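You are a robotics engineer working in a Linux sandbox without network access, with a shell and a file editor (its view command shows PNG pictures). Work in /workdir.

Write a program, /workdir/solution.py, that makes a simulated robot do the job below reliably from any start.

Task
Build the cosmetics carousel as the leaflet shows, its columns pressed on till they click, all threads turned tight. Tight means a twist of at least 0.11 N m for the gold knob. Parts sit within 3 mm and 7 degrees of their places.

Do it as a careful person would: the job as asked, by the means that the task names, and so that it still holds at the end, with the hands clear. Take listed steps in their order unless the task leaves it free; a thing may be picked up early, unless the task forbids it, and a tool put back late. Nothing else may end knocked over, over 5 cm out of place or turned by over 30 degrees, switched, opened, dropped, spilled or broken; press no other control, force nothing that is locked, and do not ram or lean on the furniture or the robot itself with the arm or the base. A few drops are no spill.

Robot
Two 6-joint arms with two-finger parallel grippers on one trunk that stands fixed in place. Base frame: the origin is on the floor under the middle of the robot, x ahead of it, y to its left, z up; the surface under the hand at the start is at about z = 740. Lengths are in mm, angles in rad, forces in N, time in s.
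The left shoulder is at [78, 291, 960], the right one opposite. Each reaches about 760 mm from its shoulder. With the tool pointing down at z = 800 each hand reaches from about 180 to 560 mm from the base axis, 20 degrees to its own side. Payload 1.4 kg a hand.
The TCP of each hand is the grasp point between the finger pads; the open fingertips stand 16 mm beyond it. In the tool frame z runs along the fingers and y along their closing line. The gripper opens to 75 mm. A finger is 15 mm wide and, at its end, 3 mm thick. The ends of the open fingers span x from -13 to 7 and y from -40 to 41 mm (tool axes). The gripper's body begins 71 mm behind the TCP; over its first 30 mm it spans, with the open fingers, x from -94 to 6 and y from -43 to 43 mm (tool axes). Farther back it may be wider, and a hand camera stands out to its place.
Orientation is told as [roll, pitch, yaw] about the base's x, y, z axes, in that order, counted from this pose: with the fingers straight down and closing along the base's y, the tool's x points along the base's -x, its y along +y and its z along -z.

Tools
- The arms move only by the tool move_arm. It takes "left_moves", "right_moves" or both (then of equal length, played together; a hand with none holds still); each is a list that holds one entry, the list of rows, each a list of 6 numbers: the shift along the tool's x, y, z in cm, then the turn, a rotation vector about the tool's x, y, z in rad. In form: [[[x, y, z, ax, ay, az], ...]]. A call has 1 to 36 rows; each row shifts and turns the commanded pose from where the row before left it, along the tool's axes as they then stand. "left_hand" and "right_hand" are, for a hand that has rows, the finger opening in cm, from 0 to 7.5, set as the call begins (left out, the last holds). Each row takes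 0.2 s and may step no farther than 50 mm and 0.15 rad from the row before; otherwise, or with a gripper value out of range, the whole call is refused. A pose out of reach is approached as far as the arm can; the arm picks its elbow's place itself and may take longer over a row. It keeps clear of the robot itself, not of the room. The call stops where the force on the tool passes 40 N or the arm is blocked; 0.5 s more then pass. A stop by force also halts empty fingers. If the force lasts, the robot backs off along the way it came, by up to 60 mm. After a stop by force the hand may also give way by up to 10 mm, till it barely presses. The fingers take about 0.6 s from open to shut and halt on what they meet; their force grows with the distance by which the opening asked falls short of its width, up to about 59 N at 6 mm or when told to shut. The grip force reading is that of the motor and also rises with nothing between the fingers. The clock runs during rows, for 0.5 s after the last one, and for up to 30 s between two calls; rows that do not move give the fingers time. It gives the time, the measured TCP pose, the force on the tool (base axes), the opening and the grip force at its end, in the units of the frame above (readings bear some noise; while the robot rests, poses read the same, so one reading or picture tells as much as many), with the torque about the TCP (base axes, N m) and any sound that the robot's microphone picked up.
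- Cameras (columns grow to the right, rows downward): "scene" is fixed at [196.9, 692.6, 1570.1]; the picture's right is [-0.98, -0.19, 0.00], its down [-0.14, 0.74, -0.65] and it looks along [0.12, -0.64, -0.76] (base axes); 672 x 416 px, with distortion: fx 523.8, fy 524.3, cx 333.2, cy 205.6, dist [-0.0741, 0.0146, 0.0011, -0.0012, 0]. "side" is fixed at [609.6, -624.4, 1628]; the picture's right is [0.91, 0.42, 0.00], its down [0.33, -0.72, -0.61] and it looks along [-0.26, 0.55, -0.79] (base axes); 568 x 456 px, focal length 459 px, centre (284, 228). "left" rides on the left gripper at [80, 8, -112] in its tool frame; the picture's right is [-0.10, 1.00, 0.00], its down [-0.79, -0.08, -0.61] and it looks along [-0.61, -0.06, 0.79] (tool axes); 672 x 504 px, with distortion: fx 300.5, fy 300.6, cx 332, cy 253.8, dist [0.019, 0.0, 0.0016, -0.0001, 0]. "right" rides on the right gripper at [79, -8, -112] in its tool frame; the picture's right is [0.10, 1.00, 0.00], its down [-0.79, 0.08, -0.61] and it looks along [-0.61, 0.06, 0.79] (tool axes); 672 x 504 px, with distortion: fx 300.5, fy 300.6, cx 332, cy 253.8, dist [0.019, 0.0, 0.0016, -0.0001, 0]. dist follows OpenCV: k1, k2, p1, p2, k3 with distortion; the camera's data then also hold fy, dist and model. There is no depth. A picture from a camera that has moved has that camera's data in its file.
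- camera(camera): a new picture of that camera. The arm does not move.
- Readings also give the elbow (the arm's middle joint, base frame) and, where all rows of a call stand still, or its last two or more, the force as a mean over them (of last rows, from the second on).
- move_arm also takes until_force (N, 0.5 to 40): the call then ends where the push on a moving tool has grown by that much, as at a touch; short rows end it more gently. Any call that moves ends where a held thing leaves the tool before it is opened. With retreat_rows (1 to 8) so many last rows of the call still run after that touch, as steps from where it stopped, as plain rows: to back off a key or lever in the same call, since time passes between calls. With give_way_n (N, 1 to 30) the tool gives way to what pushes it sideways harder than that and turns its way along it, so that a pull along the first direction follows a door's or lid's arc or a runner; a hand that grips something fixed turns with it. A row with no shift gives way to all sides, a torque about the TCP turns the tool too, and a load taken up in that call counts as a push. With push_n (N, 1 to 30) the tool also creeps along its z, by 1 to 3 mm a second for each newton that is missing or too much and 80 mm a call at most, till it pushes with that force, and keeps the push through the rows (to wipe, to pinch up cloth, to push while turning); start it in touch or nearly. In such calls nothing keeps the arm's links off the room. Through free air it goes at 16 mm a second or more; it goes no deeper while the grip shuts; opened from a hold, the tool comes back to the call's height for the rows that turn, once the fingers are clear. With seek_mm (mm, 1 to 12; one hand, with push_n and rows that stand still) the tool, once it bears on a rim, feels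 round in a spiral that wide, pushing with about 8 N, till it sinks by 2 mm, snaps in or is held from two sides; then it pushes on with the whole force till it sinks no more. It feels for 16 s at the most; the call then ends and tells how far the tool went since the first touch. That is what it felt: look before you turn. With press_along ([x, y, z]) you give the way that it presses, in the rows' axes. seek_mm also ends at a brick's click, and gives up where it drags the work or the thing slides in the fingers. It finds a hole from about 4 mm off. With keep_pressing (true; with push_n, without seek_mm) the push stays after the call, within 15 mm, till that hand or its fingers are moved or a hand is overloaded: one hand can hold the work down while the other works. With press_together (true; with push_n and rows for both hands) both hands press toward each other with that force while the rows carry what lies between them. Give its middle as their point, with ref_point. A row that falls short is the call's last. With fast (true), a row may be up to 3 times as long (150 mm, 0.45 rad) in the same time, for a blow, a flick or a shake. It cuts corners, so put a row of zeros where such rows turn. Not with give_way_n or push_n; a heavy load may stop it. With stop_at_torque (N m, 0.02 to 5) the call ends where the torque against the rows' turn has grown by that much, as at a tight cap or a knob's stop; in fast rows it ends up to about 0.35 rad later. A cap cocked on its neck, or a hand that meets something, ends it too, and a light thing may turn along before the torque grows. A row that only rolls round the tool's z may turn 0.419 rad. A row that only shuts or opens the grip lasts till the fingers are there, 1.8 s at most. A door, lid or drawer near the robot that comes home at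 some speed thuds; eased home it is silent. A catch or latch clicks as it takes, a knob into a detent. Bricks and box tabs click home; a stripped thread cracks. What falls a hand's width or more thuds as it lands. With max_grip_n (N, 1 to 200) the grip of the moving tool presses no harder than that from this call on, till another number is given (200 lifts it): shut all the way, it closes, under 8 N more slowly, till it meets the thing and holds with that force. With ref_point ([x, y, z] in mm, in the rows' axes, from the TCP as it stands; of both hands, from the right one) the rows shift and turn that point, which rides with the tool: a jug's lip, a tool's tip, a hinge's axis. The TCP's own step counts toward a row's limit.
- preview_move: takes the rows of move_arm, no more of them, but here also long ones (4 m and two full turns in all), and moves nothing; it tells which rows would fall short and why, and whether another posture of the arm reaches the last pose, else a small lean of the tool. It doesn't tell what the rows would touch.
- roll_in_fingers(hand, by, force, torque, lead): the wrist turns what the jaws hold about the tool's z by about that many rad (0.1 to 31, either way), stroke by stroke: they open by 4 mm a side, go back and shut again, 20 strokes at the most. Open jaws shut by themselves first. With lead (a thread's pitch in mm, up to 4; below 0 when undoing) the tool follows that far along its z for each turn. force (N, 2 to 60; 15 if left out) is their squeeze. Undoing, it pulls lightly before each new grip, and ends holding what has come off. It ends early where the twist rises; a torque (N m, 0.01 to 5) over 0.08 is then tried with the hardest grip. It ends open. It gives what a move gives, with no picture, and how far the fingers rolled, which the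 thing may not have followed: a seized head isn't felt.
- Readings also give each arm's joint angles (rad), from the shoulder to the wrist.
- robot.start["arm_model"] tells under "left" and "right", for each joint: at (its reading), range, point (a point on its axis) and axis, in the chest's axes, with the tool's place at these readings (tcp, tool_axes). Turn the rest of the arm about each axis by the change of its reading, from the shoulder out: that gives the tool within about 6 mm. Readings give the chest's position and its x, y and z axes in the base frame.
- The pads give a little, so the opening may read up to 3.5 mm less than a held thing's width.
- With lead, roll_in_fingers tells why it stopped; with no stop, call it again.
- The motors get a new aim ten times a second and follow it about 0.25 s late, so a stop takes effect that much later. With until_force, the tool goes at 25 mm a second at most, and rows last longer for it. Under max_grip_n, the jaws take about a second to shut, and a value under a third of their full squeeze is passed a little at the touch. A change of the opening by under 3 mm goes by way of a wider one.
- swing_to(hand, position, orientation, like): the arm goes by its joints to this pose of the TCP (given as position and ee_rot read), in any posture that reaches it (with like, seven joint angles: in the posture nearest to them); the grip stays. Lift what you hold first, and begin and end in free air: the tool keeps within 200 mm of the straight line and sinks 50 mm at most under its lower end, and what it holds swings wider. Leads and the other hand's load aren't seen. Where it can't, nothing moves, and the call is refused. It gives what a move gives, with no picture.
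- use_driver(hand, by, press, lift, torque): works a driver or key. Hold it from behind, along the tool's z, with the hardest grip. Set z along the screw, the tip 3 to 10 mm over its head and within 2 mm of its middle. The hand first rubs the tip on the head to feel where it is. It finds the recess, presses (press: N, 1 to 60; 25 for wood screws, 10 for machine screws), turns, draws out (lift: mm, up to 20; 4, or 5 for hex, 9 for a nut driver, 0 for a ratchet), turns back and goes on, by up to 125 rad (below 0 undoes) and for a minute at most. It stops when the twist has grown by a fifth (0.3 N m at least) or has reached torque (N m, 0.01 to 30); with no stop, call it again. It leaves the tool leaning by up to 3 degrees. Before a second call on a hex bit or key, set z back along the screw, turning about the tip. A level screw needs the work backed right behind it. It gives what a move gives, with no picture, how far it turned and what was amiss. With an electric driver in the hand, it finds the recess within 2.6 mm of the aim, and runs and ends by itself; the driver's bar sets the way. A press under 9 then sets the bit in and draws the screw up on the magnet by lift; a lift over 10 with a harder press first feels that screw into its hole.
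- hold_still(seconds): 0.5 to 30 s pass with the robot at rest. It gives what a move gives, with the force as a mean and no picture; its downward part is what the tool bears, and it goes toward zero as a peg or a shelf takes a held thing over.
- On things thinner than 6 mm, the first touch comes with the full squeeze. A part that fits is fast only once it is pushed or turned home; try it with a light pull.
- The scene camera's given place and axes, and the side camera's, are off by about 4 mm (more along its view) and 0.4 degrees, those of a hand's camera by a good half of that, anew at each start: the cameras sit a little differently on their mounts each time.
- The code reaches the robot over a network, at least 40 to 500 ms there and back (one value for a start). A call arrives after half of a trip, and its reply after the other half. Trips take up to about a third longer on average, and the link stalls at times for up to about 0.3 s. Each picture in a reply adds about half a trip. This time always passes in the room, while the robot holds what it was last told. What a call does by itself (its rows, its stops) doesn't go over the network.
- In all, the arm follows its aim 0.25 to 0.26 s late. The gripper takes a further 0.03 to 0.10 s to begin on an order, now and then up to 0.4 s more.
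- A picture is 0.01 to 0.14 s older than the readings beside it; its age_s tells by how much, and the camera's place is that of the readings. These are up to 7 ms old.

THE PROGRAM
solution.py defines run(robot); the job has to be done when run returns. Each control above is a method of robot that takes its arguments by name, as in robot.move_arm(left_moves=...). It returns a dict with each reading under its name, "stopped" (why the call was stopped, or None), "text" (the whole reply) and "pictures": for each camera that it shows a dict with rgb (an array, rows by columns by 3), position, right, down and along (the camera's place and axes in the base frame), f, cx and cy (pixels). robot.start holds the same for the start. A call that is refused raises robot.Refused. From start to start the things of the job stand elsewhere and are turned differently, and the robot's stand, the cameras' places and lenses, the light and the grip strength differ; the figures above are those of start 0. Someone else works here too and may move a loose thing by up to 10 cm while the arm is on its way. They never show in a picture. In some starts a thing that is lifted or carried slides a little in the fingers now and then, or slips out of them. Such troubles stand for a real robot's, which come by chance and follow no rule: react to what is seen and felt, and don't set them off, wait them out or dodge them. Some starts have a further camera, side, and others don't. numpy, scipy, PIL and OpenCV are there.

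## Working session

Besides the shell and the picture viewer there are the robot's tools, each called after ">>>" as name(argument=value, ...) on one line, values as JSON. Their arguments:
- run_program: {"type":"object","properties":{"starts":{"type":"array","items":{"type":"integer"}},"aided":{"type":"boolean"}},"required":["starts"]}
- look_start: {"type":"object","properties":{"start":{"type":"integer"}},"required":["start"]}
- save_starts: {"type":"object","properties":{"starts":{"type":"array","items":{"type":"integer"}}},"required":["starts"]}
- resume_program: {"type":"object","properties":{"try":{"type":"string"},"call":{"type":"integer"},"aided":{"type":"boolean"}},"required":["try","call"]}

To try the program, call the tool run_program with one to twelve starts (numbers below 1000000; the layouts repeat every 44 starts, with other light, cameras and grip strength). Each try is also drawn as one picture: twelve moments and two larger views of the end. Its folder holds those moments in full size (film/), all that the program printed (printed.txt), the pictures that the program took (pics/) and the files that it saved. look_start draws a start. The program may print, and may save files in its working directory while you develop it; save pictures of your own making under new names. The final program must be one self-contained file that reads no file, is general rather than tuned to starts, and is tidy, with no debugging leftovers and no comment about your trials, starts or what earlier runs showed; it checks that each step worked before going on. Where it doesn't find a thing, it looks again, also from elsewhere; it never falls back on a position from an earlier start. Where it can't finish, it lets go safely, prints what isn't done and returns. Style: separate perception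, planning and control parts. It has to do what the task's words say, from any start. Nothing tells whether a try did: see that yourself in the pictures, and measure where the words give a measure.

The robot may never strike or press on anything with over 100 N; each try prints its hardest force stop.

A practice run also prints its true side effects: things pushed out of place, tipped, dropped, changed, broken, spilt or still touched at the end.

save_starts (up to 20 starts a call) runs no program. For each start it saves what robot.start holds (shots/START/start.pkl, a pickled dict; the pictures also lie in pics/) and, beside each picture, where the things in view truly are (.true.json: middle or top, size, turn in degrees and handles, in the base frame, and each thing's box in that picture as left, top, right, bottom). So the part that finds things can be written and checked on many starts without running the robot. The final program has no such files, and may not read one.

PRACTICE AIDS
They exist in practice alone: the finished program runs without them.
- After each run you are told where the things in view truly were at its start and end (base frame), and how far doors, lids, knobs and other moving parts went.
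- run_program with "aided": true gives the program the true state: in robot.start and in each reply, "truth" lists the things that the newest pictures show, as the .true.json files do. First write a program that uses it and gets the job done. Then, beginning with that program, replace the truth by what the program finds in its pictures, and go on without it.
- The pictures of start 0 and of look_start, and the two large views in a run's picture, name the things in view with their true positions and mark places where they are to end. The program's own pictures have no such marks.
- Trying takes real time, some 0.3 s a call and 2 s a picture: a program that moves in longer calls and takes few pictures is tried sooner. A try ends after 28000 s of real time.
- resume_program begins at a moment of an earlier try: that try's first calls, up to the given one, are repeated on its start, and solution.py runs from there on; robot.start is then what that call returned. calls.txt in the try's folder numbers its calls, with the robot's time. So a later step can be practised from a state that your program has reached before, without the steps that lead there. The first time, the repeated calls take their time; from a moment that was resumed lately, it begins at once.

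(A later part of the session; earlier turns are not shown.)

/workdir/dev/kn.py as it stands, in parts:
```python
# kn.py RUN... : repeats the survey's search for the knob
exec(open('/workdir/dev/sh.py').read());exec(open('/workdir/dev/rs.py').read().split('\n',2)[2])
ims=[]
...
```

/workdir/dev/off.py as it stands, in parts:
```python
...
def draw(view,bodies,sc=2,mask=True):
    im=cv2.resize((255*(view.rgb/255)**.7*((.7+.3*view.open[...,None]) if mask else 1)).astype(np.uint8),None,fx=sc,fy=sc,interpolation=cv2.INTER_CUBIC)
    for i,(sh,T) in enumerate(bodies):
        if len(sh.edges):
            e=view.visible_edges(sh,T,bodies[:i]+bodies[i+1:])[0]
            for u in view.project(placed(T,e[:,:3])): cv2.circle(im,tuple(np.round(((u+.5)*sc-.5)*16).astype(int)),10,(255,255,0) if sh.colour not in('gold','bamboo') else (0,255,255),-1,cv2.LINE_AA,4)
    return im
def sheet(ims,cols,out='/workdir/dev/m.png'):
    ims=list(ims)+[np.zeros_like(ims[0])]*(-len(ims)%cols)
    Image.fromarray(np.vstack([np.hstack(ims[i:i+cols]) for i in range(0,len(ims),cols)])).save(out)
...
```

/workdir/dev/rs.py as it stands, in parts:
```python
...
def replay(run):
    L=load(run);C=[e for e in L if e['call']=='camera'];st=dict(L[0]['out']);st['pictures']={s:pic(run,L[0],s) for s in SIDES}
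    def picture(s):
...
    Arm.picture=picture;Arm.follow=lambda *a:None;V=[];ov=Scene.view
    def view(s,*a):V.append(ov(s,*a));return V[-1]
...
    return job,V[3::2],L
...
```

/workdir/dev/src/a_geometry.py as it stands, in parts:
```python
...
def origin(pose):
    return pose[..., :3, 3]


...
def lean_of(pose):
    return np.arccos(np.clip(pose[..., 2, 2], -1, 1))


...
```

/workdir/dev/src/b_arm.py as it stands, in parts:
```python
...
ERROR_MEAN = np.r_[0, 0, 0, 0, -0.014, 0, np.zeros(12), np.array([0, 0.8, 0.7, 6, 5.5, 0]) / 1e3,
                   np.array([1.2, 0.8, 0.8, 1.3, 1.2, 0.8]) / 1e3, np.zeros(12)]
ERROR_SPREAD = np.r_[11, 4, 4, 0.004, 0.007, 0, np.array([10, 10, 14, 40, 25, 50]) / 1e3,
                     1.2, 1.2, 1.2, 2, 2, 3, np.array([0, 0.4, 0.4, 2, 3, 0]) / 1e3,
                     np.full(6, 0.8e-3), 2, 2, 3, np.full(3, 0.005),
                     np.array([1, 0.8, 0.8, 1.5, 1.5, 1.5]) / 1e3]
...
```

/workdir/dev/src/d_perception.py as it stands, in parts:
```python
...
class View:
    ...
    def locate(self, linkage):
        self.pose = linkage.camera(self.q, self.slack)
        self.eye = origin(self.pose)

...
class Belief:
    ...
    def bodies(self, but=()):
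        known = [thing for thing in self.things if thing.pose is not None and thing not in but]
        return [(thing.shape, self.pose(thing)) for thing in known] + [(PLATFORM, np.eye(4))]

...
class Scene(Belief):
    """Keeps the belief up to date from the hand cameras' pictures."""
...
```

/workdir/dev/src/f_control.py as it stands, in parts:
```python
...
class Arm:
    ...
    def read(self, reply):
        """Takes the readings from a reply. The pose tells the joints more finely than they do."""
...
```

```bash
cd /workdir; cat dev/src/g_job.py; cat dev/hooks.py
```

```text
# ======================================================================================
# The job
# ======================================================================================

TRIES = 7  # for each step


@dataclass
class Joint:
    """One step of the leaflet: parts of one kind go onto a base."""
    kind: Kind
    seats: np.ndarray  # where they belong, in the base's axes
    depth: float  # how far they slide in
    play: float  # how far off they may be and still go in
    girth: float  # how far from their axis that play is measured; 0 if they are round there
    base: Thing = None


def groove_seats(radius):
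    return turn(Z, np.arange(4) * QUARTER) @ shift([radius, 0, 3])


LEAFLET = [
    Joint(RING, rise([16]), 20, 2.0, 0),
    Joint(LARGE_TRAY, rise([24]), 12, 1.5, 0),
    Joint(TALL_DIVIDER, groove_seats(49.6), 11.7, 0.7, 30),
    Joint(LONG_COLUMN, rise([19]), 14, 1.5, 20),
    Joint(MEDIUM_TRAY, rise([65]), 14, 1.5, 20),
    Joint(LOW_DIVIDER, groove_seats(39.6), 11.7, 0.7, 25),
    Joint(SHORT_COLUMN, rise([19]), 14, 1.5, 20),
    Joint(SMALL_TRAY, rise([35]), 14, 1.5, 20),
    Joint(SHORT_COLUMN, rise([19]), 14, 1.5, 20),
    Joint(PLATE, rise([35]), 14, 1.5, 20),
    Joint(KNOB, rise([KNOB_SEAT + THREAD_LENGTH]), 3.5, 1.0, 0),
]
CLEARED_BEFORE = {LARGE_TRAY: (*COLUMNS, MEDIUM_TRAY, SMALL_TRAY, PLATE, KNOB), MEDIUM_TRAY: (LOW_DIVIDER,)}


def room_filled(joints):
    """The room that the parts of these steps fill, however the carousel is turned."""
    base, room = np.eye(4), Shape()
    for joint in joints:
        corners = placed(base @ joint.seats[0], joint.kind.shape.corners)
        room.tube(0, norm(corners[:, :2]).max(), corners[:, 2].min(), corners[:, 2].max())
        base = base if joint.kind in ASIDE else base @ joint.seats[0]
    return room.done()


class Job:
    def __init__(self, robot):
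        self.hands, self.refused = Hands(robot), robot.Refused
        self.scene, self.planner = self.hands.scene, self.hands.planner
        self.foot = self.scene.add(FOOT)
        for kind in (LARGE_TRAY, MEDIUM_TRAY, PLATE):
            self.scene.add(kind)
        for rack_kind, kind in ((TALL_RACK, TALL_DIVIDER), (LOW_RACK, LOW_DIVIDER)):
            rack = self.scene.add(rack_kind)
            for y in (-51, -17, 17, 51):
                self.scene.add(kind, rack, shift([0, y, 3.6]))
        for kind in (SMALL_TRAY, RING, LONG_COLUMN, SHORT_COLUMN, SHORT_COLUMN, KNOB):
            self.scene.add(kind)

    def next_joint(self):
        """The first step of the leaflet that is not done, with the seats that are still free."""
        base = self.foot
        for joint in LEAFLET:
            riders = [thing for thing in self.scene.things if thing.base is base and thing.kind is joint.kind]
            free = [seat for seat in joint.seats if all(norm(origin(seat - rider.seat)) > 10 for rider in riders)]
            if free:
                return replace(joint, base=base, seats=np.array(free))
            base = base if joint.kind in ASIDE else riders[0]
        return None

    def loose(self, kind):
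        """The parts of a kind that are not built in: first a held one, then by their distance from the foot."""
        parts = [thing for thing in self.scene.things if thing.kind is kind and thing not in self.scene.stack(self.foot)]
        return sorted(parts, key=lambda part: np.inf if part.pose is None else
                      0 if part.holder else norm(origin(part.pose - self.foot.pose)))

    def relocate(self, thing):
        """Finds a lost thing again, and first what it sat on if that is lost too."""
        eyes = []
        while thing.lost and thing.base and thing.pose is not None and len(eyes) < 2:
            side = self.hands.free_side(origin(thing.pose))
            eyes.append(self.hands.views[side].eye)
            self.hands.look_closer(side, thing, eyes)
        if thing.base and thing.base.lost and (thing.lost or not thing.seen):
            self.relocate(thing.base)
        if thing.lost and thing.base and thing.kind is LARGE_TRAY:
            self.hands.find(self.foot)
        if thing.lost and not thing.holder:
            thing.base = None
            self.hands.find(thing)

    def move_aside(self, thing, suits=lambda place: True):
        """Sets a part down where it is out of the way; tells whether there was such a place."""
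        for transfer in self.planner.asides(thing, (room_filled(LEAFLET), self.foot.pose)):
            if suits(transfer.stopover):
                self.hands.take(thing, transfer)
                self.hands.set_down(thing, [transfer.stopover])
                return True
        return False

    def clear_site(self, kinds):
        """Moves aside the parts of these kinds that the growing carousel would cover or hem in."""
        for count, joint in enumerate(LEAFLET):
            for thing in self.loose(joint.kind) if joint.kind in kinds else ():
                with suppress(Trouble):
                    self.relocate(thing)
                tower = room_filled(LEAFLET[:count + (joint.kind in DIVIDERS)]), self.foot.pose
                if not thing.lost and self.planner.in_the_way(thing, tower):
                    self.move_aside(thing)

    def make_room(self, thing, goals, lift):
        """Moves aside a loose part that keeps the hands from a thing or its goals; tells whether it did."""
        others = [other for other in self.scene.things
                  if not other.lost and not other.base and other.kind.hold and other not in (thing, self.foot)]
        others.sort(key=lambda other: norm(origin(other.pose - thing.pose)) - other.shape.size)
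        gone = {}
        while others and not self.planner.feasible(thing, goals, lift, gone):
            gone[others.pop(0)] = None
        if not gone or not self.planner.feasible(thing, goals, lift, gone):
            return False
        hindrance = list(gone)[-1]
        return self.move_aside(hindrance, lambda place: self.planner.feasible(thing, goals, lift, gone | {hindrance: place}))

    def fetch(self, joint):
        """Picks up a part for the joint. Gives it, or None if it had to be set down for a new grip."""
        lift = joint.depth + 15
        for thing in self.loose(joint.kind):
            self.relocate(thing)
            carousel = [part for part in self.scene.stack(self.foot) if part.kind not in (FOOT, RING)]
            carousel.sort(key=lambda part: part is not joint.base)
            for _ in range(4 if carousel else 0):
                turning = self.planner.turning(thing, joint.base.pose @ joint.seats, lift, carousel)
                if not turning:
                    break
                self.hands.turn_carousel(carousel, *turning)
            if thing.holder:
                return thing
            transfer = self.planner.transfer(thing, joint.base.pose @ joint.seats, lift)
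            if transfer:
                self.hands.take(thing, transfer)
                if transfer.stopover is None:
                    return thing
                return self.hands.set_down(thing, [transfer.stopover])
        for thing in self.loose(joint.kind):
            if self.make_room(thing, joint.base.pose @ joint.seats, lift):
                return None
            thing.misses += 2
        raise Trouble(f"no hand can bring the {joint.kind.name} to its place")

    def mount(self, joint):
        """Puts one more part of the joint's kind in its place."""
        self.relocate(joint.base)
        if not self.loose(joint.kind)[0].holder:
            for rider in self.scene.stack(joint.base)[1:]:
                if rider.lost or not rider.seated:
                    self.hands.check_seat(self.hands.free_side(origin(rider.pose)), rider)
            self.clear_site(CLEARED_BEFORE.get(joint.kind, ()))
        thing = self.fetch(joint)
        if thing:
            self.hands.push_home(thing, joint, self.hands.fit(thing, joint))

    def free_hands(self, keep=None):
        """Sets down whatever the hands hold, unless it is of the kind to keep."""
        for thing in filter(None, map(self.scene.held, SIDES)):
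            if thing.kind is not keep:
                self.hands.set_down(thing, self.planner.stopovers(thing))

    def tighten(self):
        built = self.scene.stack(self.foot)
        knob = next(part for part in built if part.kind is KNOB)
        if knob.lost:
            knob.base = None
            raise Trouble("the gold knob has come off")
        plan = self.planner.screwing(knob, [part for part in built if part.kind is TALL_DIVIDER])
        if plan is None:
            raise Trouble("the hands can't both hold the carousel and turn the gold knob")
        self.hands.screw_on(knob, *plan)
        if not self.hands.all_clicked():
            raise Trouble("a column has come loose")

    def inspect(self):
        """Looks at the finished carousel from both sides; raises Trouble if a part is out of its place."""
        built = self.scene.stack(self.foot)[1:]
        for part in built:
            self.scene.loosen(self.scene.stack(part), [0.3, 0.3, 0.3, 0.005, 0.005, 0.005])
        for side in SIDES:
            self.hands.park(OTHER[side])
            self.hands.look_closer(side, next(part for part in built if part.kind is MEDIUM_TRAY), [])
        amiss = {part.kind.name for part in built if part.lost or not part.seated}
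        amiss |= {part.kind.name for part in built if part.kind is KNOB and part.seat[2, 3] > KNOB_SEAT + 2}
        if amiss:
            raise Trouble(f"not seen in place: {', '.join(sorted(amiss))}")

    def build(self):
        """Works through the leaflet, trying each step anew when it goes wrong."""
        tries = Counter()
        while True:
            joint = self.next_joint()
            step = joint and (joint.base, joint.kind, len(joint.seats))
            tries[step] += 1
            if tries[step] > TRIES:
                raise Trouble(f"the {joint.kind.name} is not in its place" if joint else "the gold knob is not tight")
            try:
                if not joint:
                    return self.tighten()
                self.free_hands(keep=joint.kind if tries[step] % 3 or joint.kind in DIVIDERS else None)
                self.mount(joint)
            except (Trouble, self.refused) as trouble:
                print(f"Trying again: {trouble}.")
                self.hands.recover()

    def stand_back(self):
        with suppress(Trouble):
            self.free_hands()
        for side in SIDES:
            with suppress(Trouble):
                self.hands.park(side)


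def run(robot):
    job = Job(robot)
    try:
        job.hands.survey()
        job.build()
        job.inspect()
        print("The carousel is built.")
    except (Trouble, robot.Refused) as trouble:
        print(f"Not done: {trouble}.")
    finally:
        job.stand_back()

# ---- development hooks ----
import pickle, time, traceback
np.set_printoptions(precision=2, suppress=True, linewidth=190)
LOG = []; T0 = time.time(); CAP = 10500
class Spy:
    def __init__(s, r): s.r = r; s.start = r.start; s.Refused = r.Refused; s.n = 0; s.clock = 0; s.truth = r.start.get('truth'); s.note('start', {}, r.start)
    def note(s, name, kw, out):
        o = {k: v for k, v in out.items() if k not in ('pictures', 'arm_model') and (k != 'text' or name != 'move_arm')}
        o['pictures'] = {c: {k: v for k, v in p.items() if k != 'rgb'} for c, p in (out.get('pictures') or {}).items()}
        s.clock = out.get('clock', s.clock); s.truth = out.get('truth') or s.truth
        LOG.append(dict(n=s.n, call=name, kw={k: v for k, v in kw.items() if 'moves' not in k}, out=o))
    def __getattr__(s, name):
        def f(**kw):
            if time.time() - T0 > CAP: raise TimeoutError
            out = getattr(s.r, name)(**kw); s.n += 1; s.note(name, kw, out); return out
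        return f
def _wrap(cls, name, after):
    old = getattr(cls, name)
    def new(self, *a, **k):
        out = old(self, *a, **k); after(self, out, *a, **k); return out
    setattr(cls, name, new)
_wrap(Arm, 'play', lambda s, o, *a, **k: LOG[-1].update(side=s.side, q=s.q.copy(), aim=s.aim.copy(), aims=np.array(a[0])))
_wrap(Arm, 'follow', lambda s, o, *a, **k: LOG[-1].update(follow=1, trim=s.friction_trim.copy(), slack=s.slack.copy()))
_wrap(Arm, 'picture', lambda s, o: LOG[-1].update(side=s.side, q=s.q.copy(), aim=s.aim.copy(), slack=s.slack.copy(), gap=s.gap))

def _ab(t): return ''.join(w[0] for w in t.kind.name.split()) + str((t.state.start - 84) // 6)
def _say(*a): _OUT.write(f'{SPY.n} {SPY.clock:.0f}s ' + ' '.join(str(x) for x in a) + '\n'); _OUT.flush()
_OUT = open('trace.txt', 'w')
_wrap(Scene, 'track', lambda s, o, v, t, *a, **k: setattr(t, '_fit', (o.support, o.shown, o.spread)))
def _state(sc):
    return dict(things=[(t.pose, t.holder, t.base and sc.things.index(t.base), t.seat, t.seen, t.misses) for t in sc.things], err={k: (l.mount, l.errors) for k, l in sc.linkages.items()},
                mat=sc.mat and (sc.mat[0].boxes[0], sc.mat[1]), arms={k: {n: getattr(a, n) for n in ('q', 'aim', 'slack', 'gap', 'load', 'friction_trim', 'pulse_trim')} for k, a in sc.arms.items()})
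BASE_ = [None]
_wrap(Job, "next_joint", lambda s, o: BASE_.__setitem__(0, o and o.base))
def _looked(s, o, side):
    LOG[-1].update(state=_state(s.scene), cov=s.scene.covariance.astype(np.float32))
    _say('  look', side[0], ' '.join(f"{_ab(t)}{'*' if t.holder else ''}{'' if t.seen else '!'}:{t._fit[0]*100:.0f}/{t._fit[1]*100:.0f}" for t in s.scene.things if t.pose is not None and (t.holder or t.misses or t is BASE_[0])))
_wrap(Hands, 'look', _looked)
_KNOWN = ('stops so far', 'left_', 'right_', 'left joints allow', 'right joints allow', 'clock', 'stopped', 'text', 'pictures', 'truth', 'chest', 'arm_model')
def _read(s, o, r):
    s.force = np.array(r[s.side + '_ft_force']); s.torque = np.array(r[s.side + '_wrist_torque'])
    x = {k: v for k, v in r.items() if not k.startswith(_KNOWN)}
    if x or r.get('stopped'): _say('  REPLY', x, r.get('stopped'))
_wrap(Arm, 'read', _read)
_wrap(Planner, 'last_turns', lambda s, o, *a: _say('  turns', (o[[1, 3, 4, 5]] * 1e3).round(1)))
_wrap(Hands, 'short_of', lambda s, o, t, *a: _say('  short', round(o, 1), s.arms[t.holder].force))
_wrap(Arm, 'press', lambda s, o, q, f: _say('  press', round(norm(f)), s.force))
_wrap(Arm, 'grip', lambda s, o, *a, **k: _say('  grip', a, s.gap))
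_wrap(Scene, 'follow_slide', lambda s, o, v, t: _say('SLIDE', t.seen))
_la = Hands.watch
def _lac(s, t):
    p = t.pose; _la(s, t); _say('ACROSS', t.seen, twist_between(p, t.pose) * [1, 1, 1, 57, 57, 57])
Hands.watch = _lac
_lo = Arm.lower
def _low(s, a, tol):
    g = s.q[1] + a; n = SPY.n; _lo(s, a, tol); _say('  low', *[round((g - e['q'][1]) / tol * 1.2, 1) for e in LOG[n + 1:]])
Arm.lower = _low
_wrap(Belief, 'spin', lambda s, o, t, a: _say('SPIN', round(a * 57)))
_wrap(Arm, 'stroke', lambda s, o, *a: _say('TOR', round(o * 100)))
_wrap(Hands, 'turn_knob', lambda s, o, side, k, *a: _say('KNOB', round(s.screwed, 1), '!' * (not k.seen), origin(inverse(k.base.pose) @ k.pose) - [0, 0, KNOB_SEAT]))
_clasp = Hands.clasp
def _cl(s, t, o, *a):
    _say('TRANSFER', _ab(t), origin(t.pose).round(), o.side[0], o.width, 'tilt', round(np.degrees(np.pi - lean_of(t.pose @ o.grip))), f'skew{o.skew}' * bool(o.skew), f'roll{o.roll}' * bool(o.roll), 'via' * (o.stopover is not None)); return _clasp(s, t, o, *a)
Hands.clasp = _cl
_wrap(Trouble, '__init__', lambda s, o, *a: _say('TROUBLE', *a))
_wrap(Scene, 'search', lambda s, o, ts, v: len(ts) == 1 and _say('SEARCH', _ab(ts[0]), None if ts[0].lost else (origin(ts[0].pose).round(), round(lean_of(ts[0].pose), 1))))
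def _ck(tag):
    pickle.dump(dict(_state(JOB.scene), cov=JOB.scene.covariance), open(f'ck{SPY.n}.pkl', 'wb')); _say('CHECKPOINT', tag)
def _pushed(s, o, side, t):
    _say('OK', twist_between(np.eye(4), inverse(t.base.pose @ t.seat) @ t.pose) * [1, 1, 1, 57, 57, 57]); _ck(_ab(t))
_wrap(Hands, 'check_seat', _pushed)
_wrap(Hands, 'survey', lambda s, o: _ck('survey lost: ' + ' '.join(_ab(t) for t in s.scene.things if t.lost)))
_wrap(Job, '__init__', lambda s, o, r: globals().update(JOB=s))
_run = run
def run(robot):
    global SPY
    t0 = time.time(); SPY = Spy(robot)
    try: _run(SPY)
    except TimeoutError: print('CAPPED')
    except Exception: traceback.print_exc()
    pickle.dump(LOG, open('log.pkl', 'wb')); print('real', round(time.time() - t0), 'cpu', round(time.process_time()), 'sim', round(SPY.clock))
```

```bash
cd /workdir; cat dev/rs.py dev/sh.py dev/off.py dev/ed.py dev/tr.py dev/mock.py; ls runs | tail -20
```

```text
# rs.py RUN... : replays the survey with the current code; saves dev/sur/LAYOUT.sur
exec(open('/workdir/dev/off.py').read())
def replay(run):
    L=load(run);C=[e for e in L if e['call']=='camera'];st=dict(L[0]['out']);st['pictures']={s:pic(run,L[0],s) for s in SIDES}
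    def picture(s):
        e=C.pop([c['side'] for c in C].index(s.side));vars(s).update(q=e['q'],slack=e['slack'],gap=e['gap']);return pic(run,e,s.side)
    Arm.picture=picture;Arm.follow=lambda *a:None;V=[];ov=Scene.view
    def view(s,*a):V.append(ov(s,*a));return V[-1]
    Scene.view=view;job=Job(types.SimpleNamespace(start=st,Refused=OSError));job.hands.survey();Scene.view=ov
    return job,V[3::2],L
def crops(sc,V,t,c=None,n=8):
    c=placed(t.pose,[t.shape.centre])[0] if c is None else c;ims=[]
    for v in sorted(V,key=lambda v:norm(v.eye-c)):
        u=v.project(c).astype(int)
        if 0<u[0]<672 and 0<u[1]<362 and v.open[u[1],u[0]]:ims.append(cv2.getRectSubPix(draw(v,[(t.shape,t.pose)] if t.pose is not None else [],4,False),(160,160),(4.*u[0],4.*u[1])))
    return (ims+[np.zeros((160,160,3),np.uint8)]*n)[:n]
if sys.argv[0].endswith('rs.py'):
  ims=[];show=None
  for run in sys.argv[1:]:
    if run.isupper():show=eval(run);continue
    t0=time.time();job,V,L=replay(run);sc=job.scene;n=int(run.split('start')[1])%44
    pickle.dump(dict(poses=[t.pose for t in sc.things if not t.base],mat=sc.mat[1],half=sc.mat[0].boxes[0][1]),open(f'/workdir/dev/sur/{n}.sur','wb'))
    pickle.dump(([(v.side,v.q,v.slack) for v in V],{k:l.errors for k,l in sc.linkages.items()},[t.pose for t in sc.things],sc.covariance),open(f'/tmp/{run}.st','wb'))
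    tr=[x for e in L[:30] for x in e['out'].get('truth') or []];o=[]
    for t in sc.things:
        a=''.join(w[0] for w in t.kind.name.split())
        if t.pose is None:o.append(a+':LOST')
        elif not t.base and lean_of(t.pose)>.1:o.append(f'{a}:{origin(t.pose).round()} lean{np.degrees(lean_of(t.pose)):.0f} low{lowest(t.shape,t.pose):.0f}')
        elif tr and t.kind is not SHORT_COLUMN and norm(err(t,tr))>10 and not t.base:o.append(f'{a}:err{err(t,tr).round()}')
    print(run,n,round(time.time()-t0),*o)
    if show:ims+=crops(sc,V,[t for t in sc.things if t.kind is show][-1]) if [t for t in sc.things if t.kind is show][-1].pose is not None else []
  if ims:sheet(ims,8)
# sh.py RUN n[,crop cx,cy,half] ... : logged looks with the belief drawn over them
exec(open('/workdir/dev/off.py').read())
def restore(L,e):
    job=Job.__new__(Job);oi=Hands.__init__
    def init(s,r):s.arms={k:Arm(r,k,[]) for k in SIDES};s.scene=Scene(s.arms,r.start['pictures']);s.planner=Planner(s.scene);s.views={}
    Hands.__init__=init;job.__init__(types.SimpleNamespace(start=L[0]['out'],Refused=OSError));Hands.__init__=oi
    sc=job.scene;st=e['state']
    for t,(p,h,b,seat,seen,m) in zip(sc.things,st['things']):t.pose,t.holder,t.base,t.seat,t.seen,t.misses=p,h,None if b is None else sc.things[b],seat,seen,m
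    for k,(m,er) in st['err'].items():sc.linkages[k]=Linkage(k,m,er);vars(sc.arms[k]).update(st['arms'][k]);sc.postures[k]=sc.arms[k].q
    sc.covariance=e['cov'].astype(float);b,T=st['mat'];sc.mat=(Shape().box(*b[1][:2],0,MAT_TOP).done(),T)
    return job
if __name__=='__main__' and sys.argv[0].endswith('sh.py'):
  ims=[];raw=False;cols=3;W=448
  for a in sys.argv[1:]:
    if '_' in a:run=a;L=load(run);continue
    if a=='raw':raw=not raw;continue
    if a=='big':cols=2;W=672;continue
    v=list(map(int,a.split(',')));e=[e for e in L if 'state' in e and e['n']>=v[0]][0];sc=restore(L,e).scene
    view=sc.view(e['side'],pic(run,e,e['side']));k=max(1,round(W/2/v[3])) if len(v)>1 else 1
    im=draw(view,[] if raw else sc.bodies(),k,False)
    if len(v)>1:x,y,h=v[1:];im=im[max(0,int(k*(y-h*.56))):int(k*(y+h*.56)),max(0,k*(x-h)):k*(x+h)]
    else:im=im[:376]
    im=cv2.resize(im,(W,int(W*.56)),interpolation=cv2.INTER_AREA);cv2.putText(im,f"{run[9:]}:{e['n']}",(3,12),0,.45,(255,0,255));ims.append(im)
  sheet(ims,min(cols,len(ims)))
import sys,os,warnings;warnings.simplefilter("ignore");os.environ["OMP_NUM_THREADS"]=os.environ["OPENBLAS_NUM_THREADS"]="1";sys.path.insert(0,'/workdir/dev')
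src=''.join(open(f'/workdir/dev/src/{f}').read() for f in sorted(os.listdir('/workdir/dev/src')) if f.endswith('.py'))
open('/tmp/sol_%d.py'%os.getpid(),'w').write(src);exec(compile(src,'/tmp/sol_%d.py'%os.getpid(),'exec'))
import pickle,glob,time,types
from PIL import Image
np.set_printoptions(precision=2,suppress=True,linewidth=190)
def load(run):
    L=pickle.load(open(f'/workdir/runs/{run}/log.pkl','rb'))
    F=sorted([f for f in glob.glob(f'/workdir/runs/{run}/pics/*.png') if '/000_' not in f],key=lambda f:int(os.path.basename(f).split('_')[0]))
    C=[e for e in L if e['call']=='camera']
    for e,f in zip(C,F[-len(C):]):e['file']=f
    return L
def pic(run,e,side):
    return dict(e['out']['pictures'][side],rgb=np.array(Image.open(e.get('file',f"/workdir/runs/{run}/pics/000_{side}.png")).convert('RGB')))
def draw(view,bodies,sc=2,mask=True):
    im=cv2.resize((255*(view.rgb/255)**.7*((.7+.3*view.open[...,None]) if mask else 1)).astype(np.uint8),None,fx=sc,fy=sc,interpolation=cv2.INTER_CUBIC)
    for i,(sh,T) in enumerate(bodies):
        if len(sh.edges):
            e=view.visible_edges(sh,T,bodies[:i]+bodies[i+1:])[0]
            for u in view.project(placed(T,e[:,:3])): cv2.circle(im,tuple(np.round(((u+.5)*sc-.5)*16).astype(int)),10,(255,255,0) if sh.colour not in('gold','bamboo') else (0,255,255),-1,cv2.LINE_AA,4)
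    return im
def sheet(ims,cols,out='/workdir/dev/m.png'):
    ims=list(ims)+[np.zeros_like(ims[0])]*(-len(ims)%cols)
    Image.fromarray(np.vstack([np.hstack(ims[i:i+cols]) for i in range(0,len(ims),cols)])).save(out)
TN={'foot':'carousel foot','large tray':'large round tray','medium tray':'medium round tray','small tray':'small round tray','long column':'long bamboo column','short column':'short bamboo column'}
def err(t,truth,pose=None):
    pose=t.pose if pose is None else pose
    c=placed(pose,[t.shape.centre])[0];n=t.kind.name
    if 'rack' in n: C=[np.mean([x['centre'] for x in truth if x['name']==n[8:-1]],0)-[0,0,2]]
    else: C=[np.array(x['centre']) for x in truth if x['name']==TN.get(n,n)]
    return min([c-x for x in C],key=norm) if C else c*np.nan
def sub(f,a,b,n=1):
    p='/workdir/dev/src/'+f if '/' not in f else f
    s=open(p).read()
    assert s.count(a)>=1,(f,a[:60],'missing')
    assert n==0 or s.count(a)==n,(f,a[:60],s.count(a))
    open(p,'w').write(s.replace(a,b))
def cut(f,a,b,new):
    p='/workdir/dev/src/'+f if '/' not in f else f
    s=open(p).read();i=s.index(a);j=s.index(b,i+1) if b else len(s)
    open(p,'w').write(s[:i]+new+s[j:])
P,C,PL,CT,J,A='d_perception.py','c_parts.py','e_planning.py','f_control.py','g_job.py','b_arm.py'
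import sys,re
run=sys.argv[1];a=int(sys.argv[2]) if len(sys.argv)>2 else 0;b=int(sys.argv[3]) if len(sys.argv)>3 else 99999;keep=sys.argv[4] if len(sys.argv)>4 else '.'
o='';last=''
for l in open(f'/workdir/runs/{run}/trace.txt'):
    try:n,t,r=l.strip().split(None,2);int(n)
    except Exception:continue
    if not a<=int(n)<=b:continue
    r=re.sub(r'"\w+ joints allow[^\]]*\],? ?','',r)
    if r.startswith(('REPLY {} None','CHECKPOINT')) and 'lost' not in r:continue
    if r.startswith('short'):r='s'+r.split()[1]
    if r.startswith('turns'):r='t('+' '.join('%.0f'%float(x) for x in re.findall(r'-?[\d.]+',r))+')'
    if r.startswith('press'):r='p'+r.split()[1]
    r=re.sub(r'-?\d+\.\d\d+',lambda m:'%.1f'%float(m[0]) if abs(float(m[0]))<30 else '%.0f'%float(m[0]),r);r=re.sub(r'\s+',' ',r).replace("'",'').replace('look ','').replace('grip ','g').replace('[ ','[')
    if r==last or not(r[:3].isupper() and r[:3].isalpha() or re.match(keep,r)):continue
    last=r;o+=(f'\n{n} {t} ' if r.startswith(('TRANS','TROUBLE','SCREW')) else ' ')+r.replace('TRANSFER ','')
print(o)
exec(open('/workdir/dev/off.py').read())
import traceback
class Fake:
    class Refused(Exception):pass
    def __init__(s,st):
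        s.start=st;a={k:Arm(s,k,[]) for k in SIDES};s.q={k:a[k].q for k in a};s.T={k:a[k].nominal.tool(a[k].q) for k in a};s.gap={k:75 for k in a};s.t=0;s.n=0;s.width=0;s.np=0
    def out(s):
        o=dict(stopped=None,clock=s.t,heard="snap")
        for k,q in s.q.items():
            T=Linkage(k).tool(q);g=-SIDES[k];o[k+'_position']=origin(T);o[k+'_ee_rot']=Rotation.from_matrix((T@inverse(pointing(0,0)))[:3,:3]).as_euler('xyz')
            o[k+'_joint angles']=[g*q[0],q[1],0,q[2],q[3],g*q[4]+QUARTER,g*q[5]];o[k+'_finger_gap']=s.gap[k];o[k+'_ft_force']=[0,0,0];o[k+'_wrist_torque']=[0,0,.2]
        return o
    def move_arm(s,**kw):
        s.n+=1
        for k in SIDES:
            if k+'_hand' in kw:s.gap[k]=kw[k+'_hand']*10 or s.width
            for r in kw.get(k+'_moves',[[]])[0]:
                assert norm(np.array(r[:3]))<=5 and norm(np.array(r[3:]))<=.15,r
                s.T[k]=s.T[k]@twisted(np.eye(4),np.array(r)*np.repeat([10,1],3));a=Linkage(k).solve(s.T[k]);s.t+=.2
                if joint_room(a)<0:print('   aim beyond limits',k,a);continue
                arm=JOB.hands.arms[k];a=a-arm.bearing(a,arm.load*UP);f=arm.friction(a,np.ones(6))
                if not s.frozen:s.q[k]=np.clip(s.q[k],a-f,a+f)
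        s.t+=.8;return s.out()
    frozen=False
def look(s,side):
    R.np+=1;s.views[side]=s.views.get(side) or s.scene.view(side,R.start['pictures'][side])
    for t in s.scene.things:t.seen=t.pose is not None;t.misses=0
    return s.views[side]
Hands.look=look
def survey(s):
    sc=s.scene;sc.mat=MAT
    for t,p in zip([t for t in sc.things if not t.base],POSES):
        if p is not None:sc.put(t,p,np.ones(6)*.01)
    for k in SIDES:s.arms[k].follow([([s.planner.parked(k)],.8)]);s.look(k)
Hands.survey=survey
_t=Hands.clasp
def take(s,t,tr,*a):
    R.width=tr.width-1;OUT.append('@'*(t in s.scene.stack(JOB.foot))+''.join(w[0] for w in t.kind.name.split())+tr.side[0].upper()+'%.0f'%np.degrees(np.pi-lean_of(t.pose@tr.grip))+('>' if tr.stopover is not None else ''));return _t(s,t,tr,*a)
Hands.clasp=take
def sw(s,hand,**k):s.T[hand]=Linkage(hand).tool(s.q[hand]);s.t+=1;s.n+=1;return s.out()
Fake.swing_to=sw
_p=Arm.press
def press(s,*a):R.frozen=True;_p(s,*a)
Arm.press=press
_r=Arm.relax
def relax(s):_r(s);R.frozen=False
Arm.relax=relax
_k=Hands.turn_knob
def tk(s,side,k,*a):k.pose=k.base.pose@rise(KNOB_SEAT);return _k(s,side,k,*a)
Hands.turn_knob=tk
_j=Job.__init__
def ji(s,r):_j(s,r);globals()['JOB']=s
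Job.__init__=ji
exec(open('/workdir/dev/why.py').read())
for s in map(int,sys.argv[1:]):
    R=Fake(pickle.load(open(f'/workdir/shots/{s}/start.pkl','rb')));S=pickle.load(open(f'/workdir/dev/sur/{s}.sur','rb'));POSES=S['poses'];MAT=(Shape().box(*S['half'][:2],0,748).done(),S['mat']);OUT=[];t0=time.time()
    try:run(R)
    except Trouble as e:OUT.append(str(e))
    except Exception:traceback.print_exc()
    print(s,round(time.time()-t0),'cpu',round(R.t),'s',R.n,R.np,' '.join(OUT))
    import resource;print('rss',resource.getrusage(0).ru_maxrss//1024)
017_start8823
017_start8824
017_start8826
017_start8829
017_start8832
017_start8838
017_start8839
017_start8841
018_start13211
018_start13215
018_start13222
018_start13225
018_start13226
018_start13227
018_start13228
018_start13229
018_start13234
018_start13238
018_start13239
018_start13241
```

```bash
cd /workdir; cat > dev/s38.py <<'E'
import sys
R=sys.argv[1]
exec(open('/workdir/dev/rs.py').read())
od=detect
def detect(kind,views,*a):
    f=od(kind,views,*a);print('  det',kind.name,len(views),None if f is None else (origin(f.pose).round(),round(lean_of(f.pose),2),round(f.support,2),round(f.shown,2)));return f
ot=Scene.track
def tr(s,v,t,guess=None,tolerance=1):
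    f=ot(s,v,t,guess,tolerance)
    if guess is not None:print('    cal',tolerance,v.side[0],t.kind.name,t.seen,round(f.support,2),origin(t.pose).round())
    return f
Scene.track=tr
job,V,L=replay(R)
for k,l in job.scene.linkages.items():print(k,((l.errors-ERROR_MEAN)/(ERROR_SPREAD+1e-9)).round(1))
for v in V:v.locate(job.scene.linkages[v.side])
sheet([cv2.resize(draw(v,job.scene.bodies(),1,False)[:376],(448,250),interpolation=cv2.INTER_AREA) for v in sorted(V,key=lambda v:v.side)],4)
E
python dev/s38.py 018_start13238 | grep -v "1 None" | cut -c1-150 | head -120
```

```text
  det foot 1 (array([597.,  10., 751.]), np.float64(0.03), np.float64(0.78), np.float64(0.73))
  det large tray 1 (array([592., 282., 760.]), np.float64(0.04), np.float64(0.63), np.float64(0.97))
  det large tray 1 (array([599., 279., 760.]), np.float64(0.04), np.float64(0.72), np.float64(0.92))
  det foot 1 (array([598.,  12., 743.]), np.float64(0.05), np.float64(0.71), np.float64(1.0))
  det foot 1 (array([602., -14., 748.]), np.float64(0.08), np.float64(0.59), np.float64(0.81))
  det large tray 1 (array([596., 259., 750.]), np.float64(0.01), np.float64(0.83), np.float64(1.0))
  det foot 1 (array([589., -13., 751.]), np.float64(0.02), np.float64(0.75), np.float64(1.0))
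  det medium tray 1 (array([ 651., -289.,  754.]), np.float64(0.02), np.float64(0.61), np.float64(1.0))
  det brush plate 1 (array([ 828., -376.,  742.]), np.float64(0.56), np.float64(0.68), np.float64(1.0))
  det brush plate 1 (array([ 450., -329.,  746.]), np.float64(0.03), np.float64(0.82), np.float64(1.0))
  det foot 1 (array([624., -43., 756.]), np.float64(0.08), np.float64(0.81), np.float64(1.0))
  det brush plate 1 (array([ 441., -358.,  754.]), np.float64(0.09), np.float64(0.95), np.float64(1.0))
  det foot 1 (array([617.,   3., 751.]), np.float64(0.22), np.float64(0.58), np.float64(0.78))
  det medium tray 1 (array([ 626., -286.,  756.]), np.float64(0.09), np.float64(0.65), np.float64(0.93))
  det brush plate 1 (array([ 415., -317.,  744.]), np.float64(0.09), np.float64(0.93), np.float64(0.98))
  det medium tray 1 (array([ 638., -294.,  768.]), np.float64(0.1), np.float64(0.78), np.float64(0.78))
  det brush plate 1 (array([ 427., -327.,  752.]), np.float64(0.1), np.float64(0.95), np.float64(1.0))
  det foot 1 (array([627., -27., 766.]), np.float64(0.1), np.float64(0.69), np.float64(1.0))
  det brush plate 1 (array([ 441., -345.,  758.]), np.float64(0.09), np.float64(0.94), np.float64(0.99))
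  det medium tray 1 (array([ 645., -292.,  764.]), np.float64(0.09), np.float64(0.9), np.float64(0.96))
  det medium tray 1 (array([ 639., -275.,  759.]), np.float64(0.11), np.float64(0.8), np.float64(1.0))
  det brush plate 1 (array([ 834., -442.,  730.]), np.float64(0.52), np.float64(0.69), np.float64(1.0))
  det medium tray 1 (array([ 636., -292.,  763.]), np.float64(0.09), np.float64(0.94), np.float64(1.0))
    cal 8 l foot True 0.81 [596.  11. 748.]
    cal 8 l large tray True 0.72 [595. 271. 748.]
    cal 8 l foot True 0.7 [586.   1. 748.]
    cal 8 l large tray True 0.83 [600. 252. 748.]
    cal 8 l foot True 0.76 [583. -16. 748.]
    cal 8 l brush plate False 0.76 [ 796. -396.  748.]
    cal 8 l brush plate False 0.75 [ 796. -396.  748.]
    cal 8 r foot True 0.81 [587. -19. 748.]
    cal 8 r brush plate False 0.88 [ 796. -396.  748.]
    cal 8 r brush plate False 0.86 [ 796. -396.  748.]
    cal 8 r medium tray True 0.78 [ 609. -293.  748.]
    cal 8 r brush plate False 0.87 [ 796. -396.  748.]
    cal 8 r foot True 0.71 [581. -17. 748.]
    cal 8 r brush plate False 0.87 [ 796. -396.  748.]
    cal 8 r medium tray True 0.9 [ 618. -294.  749.]
    cal 8 r medium tray True 0.8 [ 616. -292.  748.]
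    cal 8 r brush plate False 0.69 [ 796. -396.  748.]
    cal 8 r medium tray True 0.94 [ 614. -293.  748.]
    cal 2 l foot True 0.81 [584. -12. 748.]
    cal 2 l large tray True 0.72 [599. 253. 748.]
    cal 2 l foot True 0.7 [585. -14. 748.]
    cal 2 l large tray True 0.83 [598. 252. 748.]
    cal 2 l foot True 0.76 [582. -17. 748.]
    cal 2 l brush plate False 0.76 [ 795. -397.  748.]
    cal 2 l brush plate False 0.75 [ 795. -397.  748.]
    cal 2 r foot True 0.81 [579. -20. 748.]
    cal 2 r brush plate False 0.88 [ 795. -397.  748.]
    cal 2 r brush plate False 0.86 [ 795. -397.  748.]
    cal 2 r medium tray True 0.78 [ 614. -295.  748.]
    cal 2 r brush plate False 0.87 [ 795. -397.  748.]
    cal 2 r foot True 0.7 [575. -18. 748.]
    cal 2 r brush plate False 0.87 [ 795. -397.  748.]
    cal 2 r medium tray True 0.9 [ 614. -295.  748.]
    cal 2 r medium tray True 0.8 [ 611. -293.  748.]
    cal 2 r brush plate False 0.69 [ 795. -397.  748.]
    cal 2 r medium tray True 0.94 [ 611. -293.  748.]
  det foot 14 None
  det large tray 14 (array([595., 252., 749.]), np.float64(0.01), np.float64(0.65), np.float64(1.0))
  det medium tray 14 None
  det brush plate 14 None
  det rack of the tall dividers 14 (array([382.,  85., 750.]), np.float64(0.01), np.float64(0.59), np.float64(1.0))
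  det rack of the low dividers 14 None
  det small tray 14 (array([395., 227., 750.]), np.float64(0.02), np.float64(0.6), np.float64(1.0))
  det foot 14 (array([579., -18., 747.]), np.float64(0.01), np.float64(0.66), np.float64(1.0))
  det medium tray 14 None
  det brush plate 14 None
  det rack of the low dividers 14 (array([ 381., -126.,  745.]), np.float64(0.04), np.float64(0.53), np.float64(1.0))
  det glide ring 14 None
  det long column 14 (array([562.,  95., 748.]), np.float64(0.0), np.float64(0.66), np.float64(1.0))
  det short column 14 (array([ 696., -144.,  751.]), np.float64(1.45), np.float64(0.55), np.float64(1.0))
  det short column 14 None
  det gold knob 14 (array([744., -42., 742.]), np.float64(0.99), np.float64(0.63), np.float64(1.0))
left [-0.3  0.2 -0.2  0.3 -1.   0.   0.4  0.7  0.  -0.2  1.4  1.4  0.4  0.8  0.   1.6  0.1  0.   0.   0.2  0.   0.1  0.   0.  -0.2  0.  -0.7 -0.9 -1. 
  0.7  0.6  0.6 -0.  -0.6]
right [ 1.4  0.3 -3.  -1.9 -0.7  0.  -0.3  2.2 -2.6  2.6 -0.5 -1.2 -3.7 -2.  -0.9  1.  -0.8 -2.   0.   1.1 -0.4  1.7 -0.6  0.   1.3  0.2  2.  -5.9 -0.
 -0.5 -0.5 -0.4 -0.5  0.1]
```

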